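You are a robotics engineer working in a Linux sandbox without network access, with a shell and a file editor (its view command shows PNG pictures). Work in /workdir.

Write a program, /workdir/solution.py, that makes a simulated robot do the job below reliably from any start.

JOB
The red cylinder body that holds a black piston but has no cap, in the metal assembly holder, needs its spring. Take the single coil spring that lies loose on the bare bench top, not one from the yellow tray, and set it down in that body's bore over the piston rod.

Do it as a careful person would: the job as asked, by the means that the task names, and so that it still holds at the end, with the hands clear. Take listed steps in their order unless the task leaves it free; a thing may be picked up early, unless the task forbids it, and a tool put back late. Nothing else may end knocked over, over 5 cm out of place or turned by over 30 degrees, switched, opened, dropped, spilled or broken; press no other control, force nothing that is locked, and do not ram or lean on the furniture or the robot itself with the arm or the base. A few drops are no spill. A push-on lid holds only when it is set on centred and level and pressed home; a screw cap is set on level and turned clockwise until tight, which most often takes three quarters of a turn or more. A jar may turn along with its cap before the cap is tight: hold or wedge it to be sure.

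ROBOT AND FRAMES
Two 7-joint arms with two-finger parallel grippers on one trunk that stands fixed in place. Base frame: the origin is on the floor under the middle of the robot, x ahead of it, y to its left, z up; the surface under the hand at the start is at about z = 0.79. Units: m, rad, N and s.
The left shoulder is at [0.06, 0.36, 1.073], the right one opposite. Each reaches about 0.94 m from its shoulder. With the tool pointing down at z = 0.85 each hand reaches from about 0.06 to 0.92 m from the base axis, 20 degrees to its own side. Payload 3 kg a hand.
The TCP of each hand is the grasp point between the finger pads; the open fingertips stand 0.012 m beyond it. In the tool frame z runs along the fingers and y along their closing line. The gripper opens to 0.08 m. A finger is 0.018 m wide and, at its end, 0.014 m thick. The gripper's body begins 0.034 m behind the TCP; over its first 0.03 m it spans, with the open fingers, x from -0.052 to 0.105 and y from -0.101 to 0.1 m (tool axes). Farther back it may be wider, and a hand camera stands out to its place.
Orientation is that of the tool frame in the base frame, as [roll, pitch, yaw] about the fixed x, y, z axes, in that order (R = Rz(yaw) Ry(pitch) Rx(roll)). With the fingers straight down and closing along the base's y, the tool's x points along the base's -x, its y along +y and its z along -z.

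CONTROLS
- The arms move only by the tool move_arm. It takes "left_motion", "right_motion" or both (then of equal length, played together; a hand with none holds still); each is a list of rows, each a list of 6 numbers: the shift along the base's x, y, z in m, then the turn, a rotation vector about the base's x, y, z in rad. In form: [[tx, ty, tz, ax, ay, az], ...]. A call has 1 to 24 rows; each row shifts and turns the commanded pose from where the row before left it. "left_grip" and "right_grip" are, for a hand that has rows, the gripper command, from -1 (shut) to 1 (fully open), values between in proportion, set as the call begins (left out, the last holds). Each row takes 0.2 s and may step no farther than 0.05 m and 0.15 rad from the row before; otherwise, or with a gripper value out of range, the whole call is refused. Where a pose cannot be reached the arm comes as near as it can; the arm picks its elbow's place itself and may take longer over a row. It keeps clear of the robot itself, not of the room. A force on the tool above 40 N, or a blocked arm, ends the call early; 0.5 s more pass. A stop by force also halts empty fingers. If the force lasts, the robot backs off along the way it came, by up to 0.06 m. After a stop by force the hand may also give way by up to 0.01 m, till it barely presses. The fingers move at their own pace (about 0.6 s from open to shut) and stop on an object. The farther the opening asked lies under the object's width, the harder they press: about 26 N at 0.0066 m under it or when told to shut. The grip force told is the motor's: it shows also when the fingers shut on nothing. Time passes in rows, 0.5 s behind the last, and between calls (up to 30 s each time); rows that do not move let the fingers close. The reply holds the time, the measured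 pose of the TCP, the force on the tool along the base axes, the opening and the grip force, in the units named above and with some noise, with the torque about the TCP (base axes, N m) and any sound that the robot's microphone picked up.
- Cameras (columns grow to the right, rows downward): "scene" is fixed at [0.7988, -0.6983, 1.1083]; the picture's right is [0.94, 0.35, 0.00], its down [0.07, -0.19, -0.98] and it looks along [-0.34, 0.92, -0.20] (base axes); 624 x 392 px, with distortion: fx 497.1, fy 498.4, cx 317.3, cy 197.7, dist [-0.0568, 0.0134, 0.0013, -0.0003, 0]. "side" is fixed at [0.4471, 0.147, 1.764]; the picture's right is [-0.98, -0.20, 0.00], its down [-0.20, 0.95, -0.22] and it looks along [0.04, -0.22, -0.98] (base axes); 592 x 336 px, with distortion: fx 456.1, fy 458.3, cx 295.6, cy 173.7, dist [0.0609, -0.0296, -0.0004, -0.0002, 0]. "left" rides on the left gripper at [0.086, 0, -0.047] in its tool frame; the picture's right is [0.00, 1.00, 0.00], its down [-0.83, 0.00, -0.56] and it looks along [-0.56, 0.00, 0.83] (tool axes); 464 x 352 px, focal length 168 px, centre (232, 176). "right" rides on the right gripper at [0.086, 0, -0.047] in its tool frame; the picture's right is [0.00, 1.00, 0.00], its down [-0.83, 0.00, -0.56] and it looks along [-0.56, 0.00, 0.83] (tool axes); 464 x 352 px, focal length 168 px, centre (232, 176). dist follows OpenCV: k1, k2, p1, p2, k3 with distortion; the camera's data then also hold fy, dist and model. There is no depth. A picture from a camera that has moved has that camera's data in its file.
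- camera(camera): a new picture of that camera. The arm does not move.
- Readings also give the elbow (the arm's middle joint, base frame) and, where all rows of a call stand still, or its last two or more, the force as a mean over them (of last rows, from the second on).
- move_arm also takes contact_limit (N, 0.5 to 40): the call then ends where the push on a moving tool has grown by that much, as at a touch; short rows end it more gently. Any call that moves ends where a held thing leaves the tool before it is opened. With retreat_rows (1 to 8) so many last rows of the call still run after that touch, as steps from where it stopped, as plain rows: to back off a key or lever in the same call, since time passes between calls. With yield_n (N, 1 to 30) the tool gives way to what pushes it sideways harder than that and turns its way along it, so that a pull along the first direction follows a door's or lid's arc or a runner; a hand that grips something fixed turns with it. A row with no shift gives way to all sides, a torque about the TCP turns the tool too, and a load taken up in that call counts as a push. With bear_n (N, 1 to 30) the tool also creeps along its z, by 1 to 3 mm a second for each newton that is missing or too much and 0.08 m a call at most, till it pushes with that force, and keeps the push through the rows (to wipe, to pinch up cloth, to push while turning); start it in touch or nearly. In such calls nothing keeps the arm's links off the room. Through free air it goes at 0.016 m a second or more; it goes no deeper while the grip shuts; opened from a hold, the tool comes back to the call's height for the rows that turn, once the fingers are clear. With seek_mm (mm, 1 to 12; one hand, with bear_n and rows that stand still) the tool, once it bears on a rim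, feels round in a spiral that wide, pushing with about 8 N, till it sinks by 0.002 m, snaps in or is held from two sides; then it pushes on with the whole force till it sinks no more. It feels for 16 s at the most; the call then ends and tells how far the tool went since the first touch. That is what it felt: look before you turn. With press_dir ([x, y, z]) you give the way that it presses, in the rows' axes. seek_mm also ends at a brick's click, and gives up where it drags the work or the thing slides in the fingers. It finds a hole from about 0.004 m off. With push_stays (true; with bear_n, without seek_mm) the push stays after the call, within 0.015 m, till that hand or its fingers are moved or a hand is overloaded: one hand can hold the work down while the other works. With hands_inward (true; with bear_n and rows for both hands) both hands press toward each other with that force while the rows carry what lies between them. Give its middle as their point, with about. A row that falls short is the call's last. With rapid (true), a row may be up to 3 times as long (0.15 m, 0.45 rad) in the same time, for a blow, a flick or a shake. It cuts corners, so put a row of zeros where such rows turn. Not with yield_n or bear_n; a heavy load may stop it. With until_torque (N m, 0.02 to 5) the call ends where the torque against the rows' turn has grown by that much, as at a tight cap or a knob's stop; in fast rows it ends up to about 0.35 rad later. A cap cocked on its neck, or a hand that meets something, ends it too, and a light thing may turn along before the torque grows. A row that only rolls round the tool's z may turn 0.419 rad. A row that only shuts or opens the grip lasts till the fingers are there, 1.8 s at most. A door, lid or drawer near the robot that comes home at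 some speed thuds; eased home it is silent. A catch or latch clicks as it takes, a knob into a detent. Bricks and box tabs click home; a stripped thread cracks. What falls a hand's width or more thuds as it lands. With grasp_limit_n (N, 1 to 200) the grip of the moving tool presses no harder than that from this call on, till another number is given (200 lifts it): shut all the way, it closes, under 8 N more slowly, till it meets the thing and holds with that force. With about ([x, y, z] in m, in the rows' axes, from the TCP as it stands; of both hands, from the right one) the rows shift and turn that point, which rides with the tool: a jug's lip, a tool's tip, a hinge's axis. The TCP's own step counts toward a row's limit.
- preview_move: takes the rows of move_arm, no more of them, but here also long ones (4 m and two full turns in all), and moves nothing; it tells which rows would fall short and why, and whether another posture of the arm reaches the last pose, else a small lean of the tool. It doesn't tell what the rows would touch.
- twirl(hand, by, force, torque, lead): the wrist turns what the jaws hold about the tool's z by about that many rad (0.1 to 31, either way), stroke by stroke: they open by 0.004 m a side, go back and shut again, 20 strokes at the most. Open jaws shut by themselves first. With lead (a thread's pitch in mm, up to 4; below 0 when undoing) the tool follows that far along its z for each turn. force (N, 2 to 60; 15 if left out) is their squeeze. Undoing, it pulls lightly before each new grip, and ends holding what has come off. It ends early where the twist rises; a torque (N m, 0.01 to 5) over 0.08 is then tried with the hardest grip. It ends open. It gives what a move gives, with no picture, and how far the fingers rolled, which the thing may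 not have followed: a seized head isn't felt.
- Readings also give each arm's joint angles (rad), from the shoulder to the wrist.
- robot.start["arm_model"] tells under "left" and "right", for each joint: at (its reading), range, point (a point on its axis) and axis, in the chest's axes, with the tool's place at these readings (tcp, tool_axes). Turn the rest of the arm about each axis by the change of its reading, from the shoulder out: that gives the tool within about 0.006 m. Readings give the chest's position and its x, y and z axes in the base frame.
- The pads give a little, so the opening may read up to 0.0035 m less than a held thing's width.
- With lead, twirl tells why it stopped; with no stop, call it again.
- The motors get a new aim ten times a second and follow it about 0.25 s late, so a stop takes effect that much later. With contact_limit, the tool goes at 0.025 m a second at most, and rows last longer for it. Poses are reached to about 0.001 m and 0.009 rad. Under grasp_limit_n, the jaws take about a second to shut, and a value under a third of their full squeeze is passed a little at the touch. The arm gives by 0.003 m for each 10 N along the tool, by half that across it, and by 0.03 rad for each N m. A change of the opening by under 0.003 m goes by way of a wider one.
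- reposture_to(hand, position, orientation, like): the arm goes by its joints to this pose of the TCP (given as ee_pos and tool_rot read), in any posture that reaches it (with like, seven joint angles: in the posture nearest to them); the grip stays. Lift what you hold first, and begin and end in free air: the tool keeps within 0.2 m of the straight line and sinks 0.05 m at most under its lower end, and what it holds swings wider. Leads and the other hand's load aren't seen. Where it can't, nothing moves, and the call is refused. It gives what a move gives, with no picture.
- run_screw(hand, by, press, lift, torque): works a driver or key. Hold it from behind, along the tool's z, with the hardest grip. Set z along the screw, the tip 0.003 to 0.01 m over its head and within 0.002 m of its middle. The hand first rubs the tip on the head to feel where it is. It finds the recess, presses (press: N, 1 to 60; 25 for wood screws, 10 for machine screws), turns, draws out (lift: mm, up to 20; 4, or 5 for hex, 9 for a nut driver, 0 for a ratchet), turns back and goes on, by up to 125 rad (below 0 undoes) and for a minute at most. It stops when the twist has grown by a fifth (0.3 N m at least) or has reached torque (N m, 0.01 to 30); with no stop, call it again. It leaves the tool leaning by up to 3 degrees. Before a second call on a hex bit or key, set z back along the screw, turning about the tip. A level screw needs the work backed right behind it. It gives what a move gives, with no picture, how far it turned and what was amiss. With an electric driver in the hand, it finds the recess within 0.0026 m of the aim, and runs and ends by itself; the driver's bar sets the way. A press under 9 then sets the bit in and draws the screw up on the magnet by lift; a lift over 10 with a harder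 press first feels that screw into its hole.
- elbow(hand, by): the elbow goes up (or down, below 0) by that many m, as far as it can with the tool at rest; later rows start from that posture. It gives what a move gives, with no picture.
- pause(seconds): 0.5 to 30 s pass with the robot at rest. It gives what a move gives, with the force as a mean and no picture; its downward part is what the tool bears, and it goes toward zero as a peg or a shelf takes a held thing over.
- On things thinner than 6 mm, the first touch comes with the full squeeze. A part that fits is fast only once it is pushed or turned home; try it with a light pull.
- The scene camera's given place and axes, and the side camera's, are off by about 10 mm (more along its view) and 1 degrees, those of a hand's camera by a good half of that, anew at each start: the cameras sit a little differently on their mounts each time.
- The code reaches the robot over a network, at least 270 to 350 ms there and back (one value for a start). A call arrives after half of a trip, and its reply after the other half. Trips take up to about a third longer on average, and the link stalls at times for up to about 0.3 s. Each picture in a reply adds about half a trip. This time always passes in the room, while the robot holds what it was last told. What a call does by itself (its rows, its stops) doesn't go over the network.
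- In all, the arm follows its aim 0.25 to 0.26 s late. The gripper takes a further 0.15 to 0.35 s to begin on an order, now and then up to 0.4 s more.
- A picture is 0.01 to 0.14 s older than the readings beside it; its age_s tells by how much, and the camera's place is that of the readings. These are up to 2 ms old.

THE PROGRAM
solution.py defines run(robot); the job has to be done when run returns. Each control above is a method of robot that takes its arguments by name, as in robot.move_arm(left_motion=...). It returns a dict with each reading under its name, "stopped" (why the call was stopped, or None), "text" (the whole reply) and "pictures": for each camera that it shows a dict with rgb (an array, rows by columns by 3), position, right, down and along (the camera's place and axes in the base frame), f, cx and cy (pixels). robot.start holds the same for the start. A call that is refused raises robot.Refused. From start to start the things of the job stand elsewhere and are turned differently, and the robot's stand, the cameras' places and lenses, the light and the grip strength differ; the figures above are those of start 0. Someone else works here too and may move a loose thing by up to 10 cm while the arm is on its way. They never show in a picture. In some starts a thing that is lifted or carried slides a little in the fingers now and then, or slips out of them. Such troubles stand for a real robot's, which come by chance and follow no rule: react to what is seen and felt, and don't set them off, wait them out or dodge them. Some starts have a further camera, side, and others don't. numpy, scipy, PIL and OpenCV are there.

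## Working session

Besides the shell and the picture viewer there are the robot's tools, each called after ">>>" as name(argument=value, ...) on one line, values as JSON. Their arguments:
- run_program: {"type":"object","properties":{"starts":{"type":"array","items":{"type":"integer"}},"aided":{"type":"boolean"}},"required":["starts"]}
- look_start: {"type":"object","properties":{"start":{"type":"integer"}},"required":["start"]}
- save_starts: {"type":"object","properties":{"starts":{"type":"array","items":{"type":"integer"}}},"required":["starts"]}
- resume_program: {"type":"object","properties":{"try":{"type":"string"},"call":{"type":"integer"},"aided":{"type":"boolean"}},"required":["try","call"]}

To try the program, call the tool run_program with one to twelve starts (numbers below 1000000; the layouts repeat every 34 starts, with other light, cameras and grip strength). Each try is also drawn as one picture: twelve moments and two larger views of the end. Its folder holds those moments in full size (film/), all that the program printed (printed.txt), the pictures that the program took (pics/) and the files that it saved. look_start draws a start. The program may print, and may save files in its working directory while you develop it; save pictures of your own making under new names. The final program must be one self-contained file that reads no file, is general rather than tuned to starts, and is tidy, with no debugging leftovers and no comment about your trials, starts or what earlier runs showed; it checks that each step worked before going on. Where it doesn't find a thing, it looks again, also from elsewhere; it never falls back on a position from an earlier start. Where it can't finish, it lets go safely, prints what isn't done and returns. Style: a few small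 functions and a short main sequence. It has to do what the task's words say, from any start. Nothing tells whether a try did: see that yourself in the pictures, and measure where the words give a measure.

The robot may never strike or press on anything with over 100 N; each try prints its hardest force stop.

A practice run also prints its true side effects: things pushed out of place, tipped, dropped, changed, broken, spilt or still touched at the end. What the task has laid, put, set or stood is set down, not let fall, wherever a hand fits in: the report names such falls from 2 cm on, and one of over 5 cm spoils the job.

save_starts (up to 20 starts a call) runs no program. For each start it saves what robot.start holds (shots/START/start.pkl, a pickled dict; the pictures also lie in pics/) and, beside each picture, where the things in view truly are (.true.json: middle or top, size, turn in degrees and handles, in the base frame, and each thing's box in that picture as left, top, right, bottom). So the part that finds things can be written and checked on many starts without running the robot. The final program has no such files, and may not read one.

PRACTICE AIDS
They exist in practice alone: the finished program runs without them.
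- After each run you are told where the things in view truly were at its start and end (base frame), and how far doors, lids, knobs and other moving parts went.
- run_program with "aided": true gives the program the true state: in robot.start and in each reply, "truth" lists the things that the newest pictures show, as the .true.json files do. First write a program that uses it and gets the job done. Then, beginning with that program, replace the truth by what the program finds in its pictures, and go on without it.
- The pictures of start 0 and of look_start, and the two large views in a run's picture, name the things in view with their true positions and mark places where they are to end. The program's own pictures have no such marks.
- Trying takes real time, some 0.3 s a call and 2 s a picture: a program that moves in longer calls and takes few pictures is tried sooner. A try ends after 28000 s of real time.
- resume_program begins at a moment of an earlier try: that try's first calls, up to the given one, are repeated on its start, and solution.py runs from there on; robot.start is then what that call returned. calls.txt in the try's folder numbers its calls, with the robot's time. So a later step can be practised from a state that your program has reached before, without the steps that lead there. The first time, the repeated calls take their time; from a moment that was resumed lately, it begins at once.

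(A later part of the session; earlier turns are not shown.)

>>> run_program(starts=[102,103,104,105,106,107,108,109,110,111,112,113])

```text
start 102: the program ran to its end; ended at 86 s after 57 calls; force stops 0; side effects: none; picture: runs/026_start102/film.png
truly, at the start (base frame, m): coil spring middle [0.421, 0.099, 0.798], turned 52.0 degrees; holder body bore top [0.772, -0.095, 0.82], turned -90.0 degrees; wide-bore cylinder body middle [0.631, 0.268, 0.972], turned 10.0 degrees; workpiece pallet middle [0.685, 0.3, 0.947], turned -90.0 degrees; fallen cylinder cap middle [0.666, -0.162, 0.795], turned -70.0 degrees; workpiece pallet middle [0.858, 0.3, 0.947], turned -90.0 degrees; wide-bore cylinder body middle [0.772, -0.095, 0.829], turned -75.0 degrees; wide piston middle [0.772, -0.095, 0.831], turned -90.0 degrees; spring shuttle middle [0.805, -0.314, 0.81], slid to 0.0 (shut 0.0, open 0.069); cylinder cap middle [0.973, -0.353, 0.914], turned -154.0 degrees; cylinder cap middle [0.973, -0.353, 0.904], turned 169.0 degrees; left clamp knob middle [0.863, 0.193, 0.805], turned to 0.0 degrees (shut 0.0, open 90.0); cylinder cap middle [0.973, -0.353, 0.894], turned 132.0 degrees; cylinder cap middle [0.973, -0.353, 0.884], turned 95.0 degrees; cylinder cap middle [0.973, -0.353, 0.874], turned 58.0 degrees; belt switch middle [0.603, -0.595, 0.849], turned to 0.0 degrees (shut -50.0, open 50.0)
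truly, at the end (base frame, m): coil spring middle [0.773, -0.094, 0.832], turned 73.0 degrees; holder body bore top [0.772, -0.095, 0.82], turned -90.0 degrees; fallen cylinder cap middle [0.666, -0.162, 0.795], turned -70.0 degrees; wide-bore cylinder body middle [0.772, -0.095, 0.829], turned -75.0 degrees; wide piston middle [0.772, -0.095, 0.831], turned -90.0 degrees; spring shuttle middle [0.805, -0.314, 0.81], slid to 0.0 (shut 0.0, open 0.069); cylinder cap middle [0.973, -0.353, 0.914], turned -154.0 degrees; cylinder cap middle [0.973, -0.353, 0.904], turned 169.0 degrees; cylinder cap middle [0.973, -0.353, 0.894], turned 132.0 degrees; cylinder cap middle [0.973, -0.353, 0.884], turned 95.0 degrees; cylinder cap middle [0.973, -0.353, 0.874], turned 58.0 degrees; belt switch middle [0.603, -0.595, 0.849], turned to 0.0 degrees (shut -50.0, open 50.0); cylinder cap middle [0.973, -0.353, 0.865], turned 21.0 degrees; wide-bore cylinder body middle [0.631, 0.268, 0.972], turned 10.0 degrees
truly, parts that move: spring shuttle slides from 0 (shut) to 69 (open) mm: 0 at the start, 0 to 0 on the way, 0 at the end; left clamp knob turns from 0 (shut) to 90 (open) degrees: 0 at the start, 0 to 0 on the way, 0 at the end; belt switch turns from -50 (shut) to 50 (open) degrees: 0 at the start, 0 to 0 on the way, 0 at the end; right clamp knob turns from 0 (shut) to 90 (open) degrees: 0 at the start, 0 to 0 on the way, 0 at the end; cap pusher slides from 0 (shut) to 70 (open) mm: 0 at the start, 0 to 0 on the way, 0 at the end
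Done: the spring sits in the bore, over the piston rod.

start 103: the program ran to its end; ended at 92 s after 58 calls; force stops 0; side effects: none; picture: runs/026_start103/film.png
truly, at the start (base frame, m): coil spring middle [0.341, -0.091, 0.798], turned 23.0 degrees; holder body bore top [0.822, -0.095, 0.82], turned -90.0 degrees; wide-bore cylinder body middle [0.681, 0.268, 0.972], turned 10.0 degrees; workpiece pallet middle [0.735, 0.3, 0.947], turned -90.0 degrees; belt switch middle [0.653, -0.595, 0.849], turned to 0.0 degrees (shut -50.0, open 50.0); cap feed button middle [0.59, -0.595, 0.84], slid to -0.0 (shut 0.0, open 0.004); fallen cylinder cap middle [0.716, -0.162, 0.795], turned -70.0 degrees; spring shuttle middle [0.855, -0.314, 0.81], slid to 0.0 (shut 0.0, open 0.069); spring feed button middle [0.59, -0.647, 0.84], slid to -0.0 (shut 0.0, open 0.004); air valve middle [0.653, -0.659, 0.849], turned to 90.0 degrees (shut 0.0, open 90.0); test button middle [0.59, -0.699, 0.84], slid to -0.0 (shut 0.0, open 0.004); wide-bore cylinder body middle [0.822, -0.095, 0.829], turned -75.0 degrees; wide piston middle [0.822, -0.095, 0.831], turned -90.0 degrees; workpiece pallet middle [0.908, 0.3, 0.947], turned -90.0 degrees; main switch middle [0.653, -0.723, 0.849], turned to 90.0 degrees (shut 0.0, open 90.0)
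truly, at the end (base frame, m): coil spring middle [0.822, -0.094, 0.832], turned 82.0 degrees; holder body bore top [0.822, -0.095, 0.82], turned -90.0 degrees; belt switch middle [0.653, -0.595, 0.849], turned to 0.0 degrees (shut -50.0, open 50.0); cap feed button middle [0.59, -0.595, 0.84], slid to -0.0 (shut 0.0, open 0.004); fallen cylinder cap middle [0.716, -0.162, 0.795], turned -70.0 degrees; spring shuttle middle [0.855, -0.314, 0.81], slid to 0.0 (shut 0.0, open 0.069); spring feed button middle [0.59, -0.647, 0.84], slid to -0.0 (shut 0.0, open 0.004); air valve middle [0.653, -0.659, 0.849], turned to 90.0 degrees (shut 0.0, open 90.0); test button middle [0.59, -0.699, 0.84], slid to -0.0 (shut 0.0, open 0.004); wide-bore cylinder body middle [0.822, -0.095, 0.829], turned -75.0 degrees; wide piston middle [0.822, -0.095, 0.831], turned -90.0 degrees; main switch middle [0.653, -0.723, 0.849], turned to 90.0 degrees (shut 0.0, open 90.0)
truly, parts that move: belt switch turns from -50 (shut) to 50 (open) degrees: 0 at the start, 0 to 0 on the way, 0 at the end; cap feed button slides from 0 (shut) to 4 (open) mm: -0 at the start, -0 to -0 on the way, -0 at the end; spring shuttle slides from 0 (shut) to 69 (open) mm: 0 at the start, 0 to 0 on the way, 0 at the end; spring feed button slides from 0 (shut) to 4 (open) mm: -0 at the start, -0 to -0 on the way, -0 at the end; air valve turns from 0 (shut) to 90 (open) degrees: 90 at the start, 90 to 90 on the way, 90 at the end; test button slides from 0 (shut) to 4 (open) mm: -0 at the start, -0 to -0 on the way, -0 at the end; main switch turns from 0 (shut) to 90 (open) degrees: 90 at the start, 90 to 90 on the way, 90 at the end; right clamp knob turns from 0 (shut) to 90 (open) degrees: 0 at the start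, 0 to 0 on the way, 0 at the end
Done: the spring sits in the bore, over the piston rod.

start 104: the program ran to its end; ended at 89 s after 62 calls; force stops 0; side effects: none; picture: runs/026_start104/film.png
truly, at the start (base frame, m): coil spring middle [0.512, -0.059, 0.798], turned -2.0 degrees; holder body bore top [0.822, -0.045, 0.82], turned -90.0 degrees; wide-bore cylinder body middle [0.681, 0.318, 0.972], turned 10.0 degrees; workpiece pallet middle [0.735, 0.35, 0.947], turned -90.0 degrees; workpiece pallet middle [0.908, 0.35, 0.947], turned -90.0 degrees; cap feed button middle [0.59, -0.545, 0.84], slid to -0.0 (shut 0.0, open 0.004); belt switch middle [0.653, -0.545, 0.849], turned to 0.0 degrees (shut -50.0, open 50.0); fallen cylinder cap middle [0.716, -0.112, 0.795], turned -70.0 degrees; spring feed button middle [0.59, -0.597, 0.84], slid to -0.0 (shut 0.0, open 0.004); left clamp knob middle [0.913, 0.243, 0.805], turned to 0.0 degrees (shut 0.0, open 90.0); right clamp knob middle [0.92, 0.192, 0.805], turned to 0.0 degrees (shut 0.0, open 90.0); wide-bore cylinder body middle [0.822, -0.045, 0.829], turned -75.0 degrees; wide piston middle [0.822, -0.045, 0.831], turned -90.0 degrees; air valve middle [0.653, -0.609, 0.849], turned to 90.0 degrees (shut 0.0, open 90.0)
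truly, at the end (base frame, m): coil spring middle [0.822, -0.045, 0.832], turned 33.0 degrees; holder body bore top [0.823, -0.045, 0.82], turned -90.0 degrees; cap feed button middle [0.59, -0.545, 0.84], slid to -0.0 (shut 0.0, open 0.004); belt switch middle [0.653, -0.545, 0.849], turned to 0.0 degrees (shut -50.0, open 50.0); fallen cylinder cap middle [0.716, -0.112, 0.795], turned -70.0 degrees; spring feed button middle [0.59, -0.597, 0.84], slid to -0.0 (shut 0.0, open 0.004); air valve middle [0.653, -0.609, 0.849], turned to 90.0 degrees (shut 0.0, open 90.0); wide-bore cylinder body middle [0.681, 0.318, 0.972], turned 10.0 degrees
truly, parts that move: cap feed button slides from 0 (shut) to 4 (open) mm: -0 at the start, -0 to -0 on the way, -0 at the end; belt switch turns from -50 (shut) to 50 (open) degrees: 0 at the start, 0 to 0 on the way, 0 at the end; spring feed button slides from 0 (shut) to 4 (open) mm: -0 at the start, -0 to -0 on the way, -0 at the end; left clamp knob turns from 0 (shut) to 90 (open) degrees: 0 at the start, 0 to 0 on the way, 0 at the end; right clamp knob turns from 0 (shut) to 90 (open) degrees: 0 at the start, 0 to 0 on the way, 0 at the end; air valve turns from 0 (shut) to 90 (open) degrees: 90 at the start, 90 to 90 on the way, 90 at the end; spring shuttle slides from 0 (shut) to 69 (open) mm: 0 at the start, 0 to 0 on the way, 0 at the end; cap pusher slides from 0 (shut) to 70 (open) mm: 0 at the start, 0 to 0 on the way, 0 at the end
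Done: the spring sits in the bore, over the piston rod.

start 105: the program ran to its end; ended at 110 s after 70 calls; force stops 0; side effects: none; picture: runs/026_start105/film.png
truly, at the start (base frame, m): coil spring middle [0.304, -0.266, 0.798], turned -96.0 degrees; holder body bore top [0.772, -0.045, 0.82], turned -90.0 degrees; belt switch middle [0.603, -0.545, 0.849], turned to 0.0 degrees (shut -50.0, open 50.0); cap feed button middle [0.54, -0.545, 0.84], slid to -0.0 (shut 0.0, open 0.004); wide-bore cylinder body middle [0.631, 0.318, 0.972], turned 10.0 degrees; spring feed button middle [0.54, -0.597, 0.84], slid to -0.0 (shut 0.0, open 0.004); air valve middle [0.603, -0.609, 0.849], turned to 90.0 degrees (shut 0.0, open 90.0); wide-bore cylinder body middle [0.772, -0.045, 0.829], turned -75.0 degrees; wide piston middle [0.773, -0.045, 0.831], turned -90.0 degrees; fallen cylinder cap middle [0.666, -0.112, 0.795], turned -70.0 degrees; test button middle [0.54, -0.649, 0.84], slid to -0.0 (shut 0.0, open 0.004); main switch middle [0.603, -0.673, 0.849], turned to 90.0 degrees (shut 0.0, open 90.0); workpiece pallet middle [0.684, 0.35, 0.947], turned -90.0 degrees; reset button middle [0.54, -0.701, 0.84], slid to -0.0 (shut 0.0, open 0.004); tester guard lid middle [0.724, -0.67, 0.849], turned to -0.0 degrees (shut 0.0, open 100.0); emergency stop middle [0.598, -0.753, 0.862], slid to 0.0 (shut 0.0, open 0.008)
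truly, at the end (base frame, m): coil spring middle [0.772, -0.045, 0.832], turned 8.0 degrees; holder body bore top [0.773, -0.044, 0.82], turned -90.0 degrees; belt switch middle [0.603, -0.545, 0.849], turned to 0.0 degrees (shut -50.0, open 50.0); cap feed button middle [0.54, -0.545, 0.84], slid to -0.0 (shut 0.0, open 0.004); spring feed button middle [0.54, -0.597, 0.84], slid to -0.0 (shut 0.0, open 0.004); air valve middle [0.603, -0.609, 0.849], turned to 90.0 degrees (shut 0.0, open 90.0); test button middle [0.54, -0.649, 0.84], slid to -0.0 (shut 0.0, open 0.004); main switch middle [0.603, -0.673, 0.849], turned to 90.0 degrees (shut 0.0, open 90.0); reset button middle [0.54, -0.701, 0.84], slid to -0.0 (shut 0.0, open 0.004); wide-bore cylinder body middle [0.631, 0.318, 0.972], turned 10.0 degrees; tester guard lid middle [0.724, -0.67, 0.849], turned to -0.0 degrees (shut 0.0, open 100.0); emergency stop middle [0.598, -0.753, 0.862], slid to 0.0 (shut 0.0, open 0.008); spring shuttle middle [0.805, -0.264, 0.81], slid to 0.0 (shut 0.0, open 0.069); workpiece pallet middle [0.684, 0.35, 0.947], turned -90.0 degrees
truly, parts that move: belt switch turns from -50 (shut) to 50 (open) degrees: 0 at the start, 0 to 0 on the way, 0 at the end; cap feed button slides from 0 (shut) to 4 (open) mm: -0 at the start, -0 to -0 on the way, -0 at the end; spring feed button slides from 0 (shut) to 4 (open) mm: -0 at the start, -0 to -0 on the way, -0 at the end; air valve turns from 0 (shut) to 90 (open) degrees: 90 at the start, 90 to 90 on the way, 90 at the end; test button slides from 0 (shut) to 4 (open) mm: -0 at the start, -0 to -0 on the way, -0 at the end; main switch turns from 0 (shut) to 90 (open) degrees: 90 at the start, 90 to 90 on the way, 90 at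 the end; reset button slides from 0 (shut) to 4 (open) mm: -0 at the start, -0 to -0 on the way, -0 at the end; tester guard lid turns from 0 (shut) to 100 (open) degrees: -0 at the start, -0 to -0 on the way, -0 at the end
Done: the spring sits in the bore, over the piston rod.

start 106: the program ran to its end; ended at 108 s after 69 calls; force stops 0; side effects: none; picture: runs/026_start106/film.png
truly, at the start (base frame, m): coil spring middle [0.321, -0.196, 0.798], turned 48.0 degrees; holder body bore top [0.772, -0.045, 0.82], turned -90.0 degrees; wide-bore cylinder body middle [0.631, 0.318, 0.972], turned 10.0 degrees; workpiece pallet middle [0.684, 0.35, 0.947], turned -90.0 degrees; belt switch middle [0.603, -0.545, 0.849], turned to 0.0 degrees (shut -50.0, open 50.0); cap feed button middle [0.54, -0.545, 0.84], slid to -0.0 (shut 0.0, open 0.004); wide-bore cylinder body middle [0.772, -0.045, 0.829], turned -75.0 degrees; fallen cylinder cap middle [0.666, -0.112, 0.795], turned -70.0 degrees; spring feed button middle [0.54, -0.597, 0.84], slid to -0.0 (shut 0.0, open 0.004); air valve middle [0.603, -0.609, 0.849], turned to 90.0 degrees (shut 0.0, open 90.0); spring shuttle middle [0.805, -0.264, 0.81], slid to 0.0 (shut 0.0, open 0.069); workpiece pallet middle [0.858, 0.35, 0.947], turned -90.0 degrees; test button middle [0.54, -0.649, 0.84], slid to -0.0 (shut 0.0, open 0.004); right clamp knob middle [0.87, 0.192, 0.805], turned to 0.0 degrees (shut 0.0, open 90.0); left clamp knob middle [0.863, 0.243, 0.805], turned to 0.0 degrees (shut 0.0, open 90.0); main switch middle [0.603, -0.673, 0.849], turned to 90.0 degrees (shut 0.0, open 90.0)
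truly, at the end (base frame, m): holder body bore top [0.772, -0.045, 0.82], turned -90.0 degrees; belt switch middle [0.603, -0.545, 0.849], turned to 0.0 degrees (shut -50.0, open 50.0); cap feed button middle [0.54, -0.545, 0.84], slid to -0.0 (shut 0.0, open 0.004); spring feed button middle [0.54, -0.597, 0.84], slid to -0.0 (shut 0.0, open 0.004); air valve middle [0.603, -0.609, 0.849], turned to 90.0 degrees (shut 0.0, open 90.0); spring shuttle middle [0.805, -0.264, 0.81], slid to 0.0 (shut 0.0, open 0.069); fallen cylinder cap middle [0.666, -0.112, 0.795], turned -70.0 degrees; wide-bore cylinder body middle [0.631, 0.318, 0.972], turned 10.0 degrees; test button middle [0.54, -0.649, 0.84], slid to -0.0 (shut 0.0, open 0.004); main switch middle [0.603, -0.673, 0.849], turned to 90.0 degrees (shut 0.0, open 90.0); workpiece pallet middle [0.684, 0.35, 0.947], turned -90.0 degrees
truly, parts that move: belt switch turns from -50 (shut) to 50 (open) degrees: 0 at the start, 0 to 0 on the way, 0 at the end; cap feed button slides from 0 (shut) to 4 (open) mm: -0 at the start, -0 to -0 on the way, -0 at the end; spring feed button slides from 0 (shut) to 4 (open) mm: -0 at the start, -0 to -0 on the way, -0 at the end; air valve turns from 0 (shut) to 90 (open) degrees: 90 at the start, 90 to 90 on the way, 90 at the end; spring shuttle slides from 0 (shut) to 69 (open) mm: 0 at the start, 0 to 0 on the way, 0 at the end; test button slides from 0 (shut) to 4 (open) mm: -0 at the start, -0 to -0 on the way, -0 at the end; right clamp knob turns from 0 (shut) to 90 (open) degrees: 0 at the start, 0 to 0 on the way, 0 at the end; left clamp knob turns from 0 (shut) to 90 (open) degrees: 0 at the start, 0 to 0 on the way, 0 at the end
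Done: the spring sits in the bore, over the piston rod.

start 107: the program ran to its end; ended at 100 s after 65 calls; force stops 0; side effects: none; picture: runs/026_start107/film.png
truly, at the start (base frame, m): coil spring middle [0.432, 0.065, 0.798], turned 173.0 degrees; holder body bore top [0.872, -0.045, 0.82], turned -90.0 degrees; wide-bore cylinder body middle [0.731, 0.318, 0.972], turned 10.0 degrees; workpiece pallet middle [0.785, 0.35, 0.947], turned -90.0 degrees; fallen cylinder cap middle [0.766, -0.112, 0.795], turned -70.0 degrees; cap feed button middle [0.64, -0.545, 0.84], slid to -0.0 (shut 0.0, open 0.004); belt switch middle [0.703, -0.545, 0.849], turned to 0.0 degrees (shut -50.0, open 50.0)
truly, at the end (base frame, m): coil spring middle [0.873, -0.045, 0.832], turned -164.0 degrees; holder body bore top [0.872, -0.045, 0.82], turned -90.0 degrees; fallen cylinder cap middle [0.766, -0.112, 0.795], turned -70.0 degrees; cap feed button middle [0.64, -0.545, 0.84], slid to -0.0 (shut 0.0, open 0.004); belt switch middle [0.703, -0.545, 0.849], turned to 0.0 degrees (shut -50.0, open 50.0)
truly, parts that move: cap feed button slides from 0 (shut) to 4 (open) mm: -0 at the start, -0 to -0 on the way, -0 at the end; belt switch turns from -50 (shut) to 50 (open) degrees: 0 at the start, 0 to 0 on the way, 0 at the end; spring shuttle slides from 0 (shut) to 69 (open) mm: 0 at the start, 0 to 0 on the way, 0 at the end; right clamp knob turns from 0 (shut) to 90 (open) degrees: 0 at the start, 0 to 0 on the way, 0 at the end; left clamp knob turns from 0 (shut) to 90 (open) degrees: 0 at the start, 0 to 0 on the way, 0 at the end; cap pusher slides from 0 (shut) to 70 (open) mm: 0 at the start, 0 to 0 on the way, 0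 at the end
Done: the spring sits in the bore, over the piston rod.

start 108: the program ran to its end; ended at 89 s after 59 calls; force stops 0; side effects: none; picture: runs/026_start108/film.png
truly, at the start (base frame, m): coil spring middle [0.535, 0.076, 0.798], turned 106.0 degrees; holder body bore top [0.872, -0.045, 0.82], turned -90.0 degrees; wide-bore cylinder body middle [0.731, 0.318, 0.972], turned 10.0 degrees; workpiece pallet middle [0.785, 0.35, 0.947], turned -90.0 degrees; cap feed button middle [0.64, -0.545, 0.84], slid to -0.0 (shut 0.0, open 0.004); belt switch middle [0.703, -0.545, 0.849], turned to 0.0 degrees (shut -50.0, open 50.0); fallen cylinder cap middle [0.766, -0.112, 0.795], turned -70.0 degrees; spring shuttle middle [0.905, -0.264, 0.81], slid to 0.0 (shut 0.0, open 0.069); spring feed button middle [0.64, -0.597, 0.84], slid to -0.0 (shut 0.0, open 0.004)
truly, at the end (base frame, m): coil spring middle [0.872, -0.045, 0.832], turned 125.0 degrees; holder body bore top [0.872, -0.045, 0.82], turned -90.0 degrees; cap feed button middle [0.64, -0.545, 0.84], slid to -0.0 (shut 0.0, open 0.004); belt switch middle [0.703, -0.545, 0.849], turned to 0.0 degrees (shut -50.0, open 50.0); fallen cylinder cap middle [0.766, -0.112, 0.795], turned -70.0 degrees; spring shuttle middle [0.905, -0.264, 0.81], slid to 0.0 (shut 0.0, open 0.069); spring feed button middle [0.64, -0.597, 0.84], slid to -0.0 (shut 0.0, open 0.004)
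truly, parts that move: cap feed button slides from 0 (shut) to 4 (open) mm: -0 at the start, -0 to -0 on the way, -0 at the end; belt switch turns from -50 (shut) to 50 (open) degrees: 0 at the start, 0 to 0 on the way, 0 at the end; spring shuttle slides from 0 (shut) to 69 (open) mm: 0 at the start, 0 to 0 on the way, 0 at the end; spring feed button slides from 0 (shut) to 4 (open) mm: -0 at the start, -0 to -0 on the way, -0 at the end; right clamp knob turns from 0 (shut) to 90 (open) degrees: 0 at the start, 0 to 0 on the way, 0 at the end; left clamp knob turns from 0 (shut) to 90 (open) degrees: 0 at the start, 0 to 0 on the way, 0 at the end; cap pusher slides from 0 (shut) to 70 (open) mm: 0 at the start, 0 to 0 on the way, 0 at the end; station cabinet left door turns from 0 (shut) to 88 (open) degrees: 0 at the start, 0 to 0 on the way, 0 at the end
Done: the spring sits in the bore, over the piston rod.

start 109: the program ran to its end; ended at 126 s after 82 calls; force stops 0; side effects: none; picture: runs/026_start109/film.png
truly, at the start (base frame, m): coil spring middle [0.389, -0.038, 0.798], turned 72.0 degrees; holder body bore top [0.822, -0.095, 0.82], turned -90.0 degrees; wide-bore cylinder body middle [0.681, 0.268, 0.972], turned 10.0 degrees; workpiece pallet middle [0.734, 0.3, 0.947], turned -90.0 degrees; fallen cylinder cap middle [0.716, -0.162, 0.795], turned -70.0 degrees; spring shuttle middle [0.855, -0.314, 0.81], slid to 0.0 (shut 0.0, open 0.069); wide-bore cylinder body middle [0.822, -0.095, 0.829], turned -75.0 degrees; wide piston middle [0.823, -0.095, 0.831], turned -90.0 degrees; workpiece pallet middle [0.908, 0.3, 0.947], turned -90.0 degrees; belt switch middle [0.653, -0.595, 0.849], turned to 0.0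 degrees (shut -50.0, open 50.0); cap feed button middle [0.59, -0.595, 0.84], slid to -0.0 (shut 0.0, open 0.004); spring feed button middle [0.59, -0.647, 0.84], slid to -0.0 (shut 0.0, open 0.004); air valve middle [0.653, -0.659, 0.849], turned to 90.0 degrees (shut 0.0, open 90.0); left clamp knob middle [0.913, 0.193, 0.805], turned to 0.0 degrees (shut 0.0, open 90.0); cylinder cap middle [1.023, -0.353, 0.914], turned -154.0 degrees; cylinder cap middle [1.023, -0.353, 0.904], turned 169.0 degrees
truly, at the end (base frame, m): coil spring middle [0.823, -0.094, 0.832], turned -174.0 degrees; holder body bore top [0.822, -0.095, 0.82], turned -90.0 degrees; fallen cylinder cap middle [0.716, -0.162, 0.795], turned -70.0 degrees; spring shuttle middle [0.855, -0.314, 0.81], slid to 0.0 (shut 0.0, open 0.069); wide-bore cylinder body middle [0.822, -0.095, 0.829], turned -75.0 degrees; wide piston middle [0.822, -0.095, 0.831], turned -90.0 degrees; belt switch middle [0.653, -0.595, 0.849], turned to 0.0 degrees (shut -50.0, open 50.0); cap feed button middle [0.59, -0.595, 0.84], slid to -0.0 (shut 0.0, open 0.004); spring feed button middle [0.59, -0.647, 0.84], slid to -0.0 (shut 0.0, open 0.004); air valve middle [0.653, -0.659, 0.849], turned to 90.0 degrees (shut 0.0, open 90.0); cylinder cap middle [1.023, -0.353, 0.914], turned -154.0 degrees; cylinder cap middle [1.023, -0.353, 0.904], turned 169.0 degrees; cylinder cap middle [1.023, -0.353, 0.894], turned 132.0 degrees; cylinder cap middle [1.023, -0.353, 0.884], turned 95.0 degrees
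truly, parts that move: spring shuttle slides from 0 (shut) to 69 (open) mm: 0 at the start, 0 to 0 on the way, 0 at the end; belt switch turns from -50 (shut) to 50 (open) degrees: 0 at the start, 0 to 0 on the way, 0 at the end; cap feed button slides from 0 (shut) to 4 (open) mm: -0 at the start, -0 to -0 on the way, -0 at the end; spring feed button slides from 0 (shut) to 4 (open) mm: -0 at the start, -0 to -0 on the way, -0 at the end; air valve turns from 0 (shut) to 90 (open) degrees: 90 at the start, 90 to 90 on the way, 90 at the end; left clamp knob turns from 0 (shut) to 90 (open) degrees: 0 at the start, 0 to 0 on the way, 0 at the end; right clamp knob turns from 0 (shut) to 90 (open) degrees: 0 at the start, 0 to 0 on the way, 0 at the end; cap pusher slides from 0 (shut) to 70 (open) mm: 0 at the start, 0 to 0 on the way, 0 at the end
Starting over: the spring left the fingers
Done: the spring sits in the bore, over the piston rod.

start 110: the program ran to its end; ended at 87 s after 59 calls; force stops 0; side effects: none; picture: runs/026_start110/film.png
truly, at the start (base frame, m): coil spring middle [0.311, 0.01, 0.798], turned -30.0 degrees; holder body bore top [0.772, -0.045, 0.82], turned -90.0 degrees; wide-bore cylinder body middle [0.631, 0.318, 0.972], turned 10.0 degrees; workpiece pallet middle [0.685, 0.35, 0.947], turned -90.0 degrees; spring shuttle middle [0.805, -0.264, 0.81], slid to 0.0 (shut 0.0, open 0.069); fallen cylinder cap middle [0.666, -0.112, 0.795], turned -70.0 degrees; belt switch middle [0.603, -0.545, 0.849], turned to 0.0 degrees (shut -50.0, open 50.0); cap feed button middle [0.54, -0.545, 0.84], slid to -0.0 (shut 0.0, open 0.004); wide-bore cylinder body middle [0.772, -0.045, 0.829], turned -75.0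 degrees; wide piston middle [0.772, -0.045, 0.831], turned -90.0 degrees; spring feed button middle [0.54, -0.597, 0.84], slid to -0.0 (shut 0.0, open 0.004); air valve middle [0.603, -0.609, 0.849], turned to 90.0 degrees (shut 0.0, open 90.0); cylinder cap middle [0.973, -0.303, 0.914], turned -154.0 degrees; cylinder cap middle [0.973, -0.303, 0.904], turned 169.0 degrees; cylinder cap middle [0.973, -0.303, 0.894], turned 132.0 degrees; test button middle [0.54, -0.649, 0.84], slid to -0.0 (shut 0.0, open 0.004)
truly, at the end (base frame, m): coil spring middle [0.773, -0.045, 0.832], turned 48.0 degrees; holder body bore top [0.772, -0.045, 0.82], turned -90.0 degrees; spring shuttle middle [0.805, -0.264, 0.81], slid to 0.0 (shut 0.0, open 0.069); fallen cylinder cap middle [0.666, -0.112, 0.795], turned -70.0 degrees; belt switch middle [0.603, -0.545, 0.849], turned to 0.0 degrees (shut -50.0, open 50.0); cap feed button middle [0.54, -0.545, 0.84], slid to -0.0 (shut 0.0, open 0.004); wide-bore cylinder body middle [0.772, -0.045, 0.829], turned -75.0 degrees; wide piston middle [0.772, -0.045, 0.831], turned -90.0 degrees; spring feed button middle [0.54, -0.597, 0.84], slid to -0.0 (shut 0.0, open 0.004); air valve middle [0.603, -0.609, 0.849], turned to 90.0 degrees (shut 0.0, open 90.0); cylinder cap middle [0.973, -0.303, 0.914], turned -154.0 degrees; cylinder cap middle [0.973, -0.303, 0.904], turned 169.0 degrees; wide-bore cylinder body middle [0.631, 0.318, 0.972], turned 10.0 degrees; cylinder cap middle [0.973, -0.303, 0.894], turned 132.0 degrees; test button middle [0.54, -0.649, 0.84], slid to -0.0 (shut 0.0, open 0.004); main switch middle [0.603, -0.673, 0.849], turned to 90.0 degrees (shut 0.0, open 90.0)
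truly, parts that move: spring shuttle slides from 0 (shut) to 69 (open) mm: 0 at the start, 0 to 0 on the way, 0 at the end; belt switch turns from -50 (shut) to 50 (open) degrees: 0 at the start, 0 to 0 on the way, 0 at the end; cap feed button slides from 0 (shut) to 4 (open) mm: -0 at the start, -0 to -0 on the way, -0 at the end; spring feed button slides from 0 (shut) to 4 (open) mm: -0 at the start, -0 to -0 on the way, -0 at the end; air valve turns from 0 (shut) to 90 (open) degrees: 90 at the start, 90 to 90 on the way, 90 at the end; test button slides from 0 (shut) to 4 (open) mm: -0 at the start, -0 to -0 on the way, -0 at the end; main switch turns from 0 (shut) to 90 (open) degrees: 90 at the start, 90 to 90 on the way, 90 at the end; right clamp knob turns from 0 (shut) to 90 (open) degrees: 0 at the start, 0 to 0 on the way, 0 at the end
Done: the spring sits in the bore, over the piston rod.

start 111: the program ran to its end; ended at 89 s after 56 calls; force stops 0; side effects: none; picture: runs/026_start111/film.png
truly, at the start (base frame, m): coil spring middle [0.418, -0.142, 0.798], turned 80.0 degrees; holder body bore top [0.872, -0.045, 0.82], turned -90.0 degrees; wide-bore cylinder body middle [0.731, 0.318, 0.972], turned 10.0 degrees; workpiece pallet middle [0.785, 0.35, 0.947], turned -90.0 degrees; cap feed button middle [0.64, -0.545, 0.84], slid to -0.0 (shut 0.0, open 0.004); fallen cylinder cap middle [0.766, -0.112, 0.795], turned -70.0 degrees; belt switch middle [0.703, -0.545, 0.849], turned to 0.0 degrees (shut -50.0, open 50.0)
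truly, at the end (base frame, m): coil spring middle [0.873, -0.044, 0.832], turned 122.0 degrees; holder body bore top [0.873, -0.045, 0.82], turned -90.0 degrees; cap feed button middle [0.64, -0.545, 0.84], slid to -0.0 (shut 0.0, open 0.004); fallen cylinder cap middle [0.766, -0.112, 0.795], turned -70.0 degrees; belt switch middle [0.703, -0.545, 0.849], turned to 0.0 degrees (shut -50.0, open 50.0)
truly, parts that move: cap feed button slides from 0 (shut) to 4 (open) mm: -0 at the start, -0 to -0 on the way, -0 at the end; belt switch turns from -50 (shut) to 50 (open) degrees: 0 at the start, 0 to 0 on the way, 0 at the end; spring shuttle slides from 0 (shut) to 69 (open) mm: 0 at the start, 0 to 0 on the way, 0 at the end; right clamp knob turns from 0 (shut) to 90 (open) degrees: 0 at the start, 0 to 0 on the way, 0 at the end; left clamp knob turns from 0 (shut) to 90 (open) degrees: 0 at the start, 0 to 0 on the way, 0 at the end; cap pusher slides from 0 (shut) to 70 (open) mm: 0 at the start, 0 to 0 on the way, 0 at the end
Done: the spring sits in the bore, over the piston rod.

start 112: the program ran to its end; ended at 89 s after 58 calls; force stops 0; side effects: none; picture: runs/026_start112/film.png
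truly, at the start (base frame, m): coil spring middle [0.395, -0.244, 0.798], turned 68.0 degrees; holder body bore top [0.822, -0.045, 0.82], turned -90.0 degrees; cap feed button middle [0.59, -0.545, 0.84], slid to -0.0 (shut 0.0, open 0.004); belt switch middle [0.653, -0.545, 0.849], turned to 0.0 degrees (shut -50.0, open 50.0); wide-bore cylinder body middle [0.681, 0.318, 0.972], turned 10.0 degrees; spring feed button middle [0.59, -0.597, 0.84], slid to -0.0 (shut 0.0, open 0.004); air valve middle [0.653, -0.609, 0.849], turned to 90.0 degrees (shut 0.0, open 90.0); test button middle [0.59, -0.649, 0.84], slid to -0.0 (shut 0.0, open 0.004); fallen cylinder cap middle [0.716, -0.112, 0.795], turned -70.0 degrees; workpiece pallet middle [0.734, 0.35, 0.947], turned -90.0 degrees; main switch middle [0.653, -0.673, 0.849], turned to 90.0 degrees (shut 0.0, open 90.0); reset button middle [0.59, -0.701, 0.84], slid to -0.0 (shut 0.0, open 0.004); wide-bore cylinder body middle [0.822, -0.045, 0.829], turned -75.0 degrees; wide piston middle [0.823, -0.045, 0.831], turned -90.0 degrees
truly, at the end (base frame, m): coil spring middle [0.823, -0.044, 0.832], turned 141.0 degrees; holder body bore top [0.822, -0.045, 0.82], turned -90.0 degrees; cap feed button middle [0.59, -0.545, 0.84], slid to -0.0 (shut 0.0, open 0.004); belt switch middle [0.653, -0.545, 0.849], turned to 0.0 degrees (shut -50.0, open 50.0); spring feed button middle [0.59, -0.597, 0.84], slid to -0.0 (shut 0.0, open 0.004); air valve middle [0.653, -0.609, 0.849], turned to 90.0 degrees (shut 0.0, open 90.0); test button middle [0.59, -0.649, 0.84], slid to -0.0 (shut 0.0, open 0.004); main switch middle [0.653, -0.673, 0.849], turned to 90.0 degrees (shut 0.0, open 90.0); reset button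 middle [0.59, -0.701, 0.84], slid to -0.0 (shut 0.0, open 0.004); wide-bore cylinder body middle [0.681, 0.318, 0.972], turned 10.0 degrees
truly, parts that move: cap feed button slides from 0 (shut) to 4 (open) mm: -0 at the start, -0 to -0 on the way, -0 at the end; belt switch turns from -50 (shut) to 50 (open) degrees: 0 at the start, 0 to 0 on the way, 0 at the end; spring feed button slides from 0 (shut) to 4 (open) mm: -0 at the start, -0 to -0 on the way, -0 at the end; air valve turns from 0 (shut) to 90 (open) degrees: 90 at the start, 90 to 90 on the way, 90 at the end; test button slides from 0 (shut) to 4 (open) mm: -0 at the start, -0 to -0 on the way, -0 at the end; main switch turns from 0 (shut) to 90 (open) degrees: 90 at the start, 90 to 90 on the way, 90 at the end; reset button slides from 0 (shut) to 4 (open) mm: -0 at the start, -0 to -0 on the way, -0 at the end; spring shuttle slides from 0 (shut) to 69 (open) mm: 0 at the start, 0 to 0 on the way, 0 at the end
Done: the spring sits in the bore, over the piston rod.

start 113: the program ran to its end; ended at 85 s after 56 calls; force stops 0; side effects: none; picture: runs/026_start113/film.png
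truly, at the start (base frame, m): coil spring middle [0.468, -0.14, 0.798], turned -33.0 degrees; holder body bore top [0.772, -0.045, 0.82], turned -90.0 degrees; wide-bore cylinder body middle [0.631, 0.318, 0.972], turned 10.0 degrees; workpiece pallet middle [0.685, 0.35, 0.947], turned -90.0 degrees; belt switch middle [0.603, -0.545, 0.849], turned to 0.0 degrees (shut -50.0, open 50.0); cap feed button middle [0.54, -0.545, 0.84], slid to -0.0 (shut 0.0, open 0.004); workpiece pallet middle [0.858, 0.35, 0.947], turned -90.0 degrees; spring feed button middle [0.54, -0.597, 0.84], slid to -0.0 (shut 0.0, open 0.004); air valve middle [0.603, -0.609, 0.849], turned to 90.0 degrees (shut 0.0, open 90.0); wide-bore cylinder body middle [0.772, -0.045, 0.829], turned -75.0 degrees; wide piston middle [0.772, -0.045, 0.831], turned -90.0 degrees; right clamp knob middle [0.87, 0.192, 0.805], turned to 0.0 degrees (shut 0.0, open 90.0); left clamp knob middle [0.863, 0.243, 0.805], turned to 0.0 degrees (shut 0.0, open 90.0); test button middle [0.54, -0.649, 0.84], slid to -0.0 (shut 0.0, open 0.004); spring shuttle middle [0.805, -0.264, 0.81], slid to 0.0 (shut 0.0, open 0.069); main switch middle [0.603, -0.673, 0.849], turned to 90.0 degrees (shut 0.0, open 90.0)
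truly, at the end (base frame, m): coil spring middle [0.773, -0.044, 0.832], turned -5.0 degrees; holder body bore top [0.772, -0.045, 0.82], turned -90.0 degrees; belt switch middle [0.603, -0.545, 0.849], turned to 0.0 degrees (shut -50.0, open 50.0); cap feed button middle [0.54, -0.545, 0.84], slid to -0.0 (shut 0.0, open 0.004); spring feed button middle [0.54, -0.597, 0.84], slid to -0.0 (shut 0.0, open 0.004); air valve middle [0.603, -0.609, 0.849], turned to 90.0 degrees (shut 0.0, open 90.0); test button middle [0.54, -0.649, 0.84], slid to -0.0 (shut 0.0, open 0.004); wide-bore cylinder body middle [0.631, 0.318, 0.972], turned 10.0 degrees; spring shuttle middle [0.805, -0.264, 0.81], slid to 0.0 (shut 0.0, open 0.069); main switch middle [0.603, -0.673, 0.849], turned to 90.0 degrees (shut 0.0, open 90.0); fallen cylinder cap middle [0.666, -0.112, 0.795], turned -70.0 degrees; reset button middle [0.54, -0.701, 0.84], slid to -0.0 (shut 0.0, open 0.004); tester guard lid middle [0.723, -0.67, 0.849], turned to -0.0 degrees (shut 0.0, open 100.0); workpiece pallet middle [0.685, 0.35, 0.947], turned -90.0 degrees
truly, parts that move: belt switch turns from -50 (shut) to 50 (open) degrees: 0 at the start, 0 to 0 on the way, 0 at the end; cap feed button slides from 0 (shut) to 4 (open) mm: -0 at the start, -0 to -0 on the way, -0 at the end; spring feed button slides from 0 (shut) to 4 (open) mm: -0 at the start, -0 to -0 on the way, -0 at the end; air valve turns from 0 (shut) to 90 (open) degrees: 90 at the start, 90 to 90 on the way, 90 at the end; right clamp knob turns from 0 (shut) to 90 (open) degrees: 0 at the start, 0 to 0 on the way, 0 at the end; left clamp knob turns from 0 (shut) to 90 (open) degrees: 0 at the start, 0 to 0 on the way, 0 at the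 end; test button slides from 0 (shut) to 4 (open) mm: -0 at the start, -0 to -0 on the way, -0 at the end; spring shuttle slides from 0 (shut) to 69 (open) mm: 0 at the start, 0 to 0 on the way, 0 at the end
Done: the spring sits in the bore, over the piston rod.
```

```bash
cd /workdir; ls runs/026_start106/pics | tail -6; cat > fin.py <<'E'
import cv2,glob,json,sys,numpy as np
tiles=[]
for run in sorted(glob.glob(f'runs/{sys.argv[1]}_*')):
    p=sorted(glob.glob(run+'/pics/*_right.png'))[-2];im=cv2.imread(p)
    red=(im[...,2].astype(int)-im[...,:2].max(2)>50).astype(np.float32);red[240:]=0;red[:,:170]=0;red[:,300:]=0
    y,x=np.nonzero(red);cx,cy=int(np.median(x)),int(np.median(y))
    t=cv2.resize(im[cy-32:cy+32,cx-32:cx+32],(256,256),interpolation=cv2.INTER_CUBIC)
    cv2.putText(t,run.split('start')[1],(4,20),0,.7,(0,255,255),2);tiles.append(t)
while len(tiles)%6: tiles.append(np.zeros_like(tiles[0]))
cv2.imwrite('v/fin.png',np.vstack([np.hstack(tiles[i:i+6]) for i in range(0,len(tiles),6)]))
E
python fin.py 026
```

```text
075_right.json
075_right.png
077_right.json
077_right.png
080_right.json
080_right.png
```

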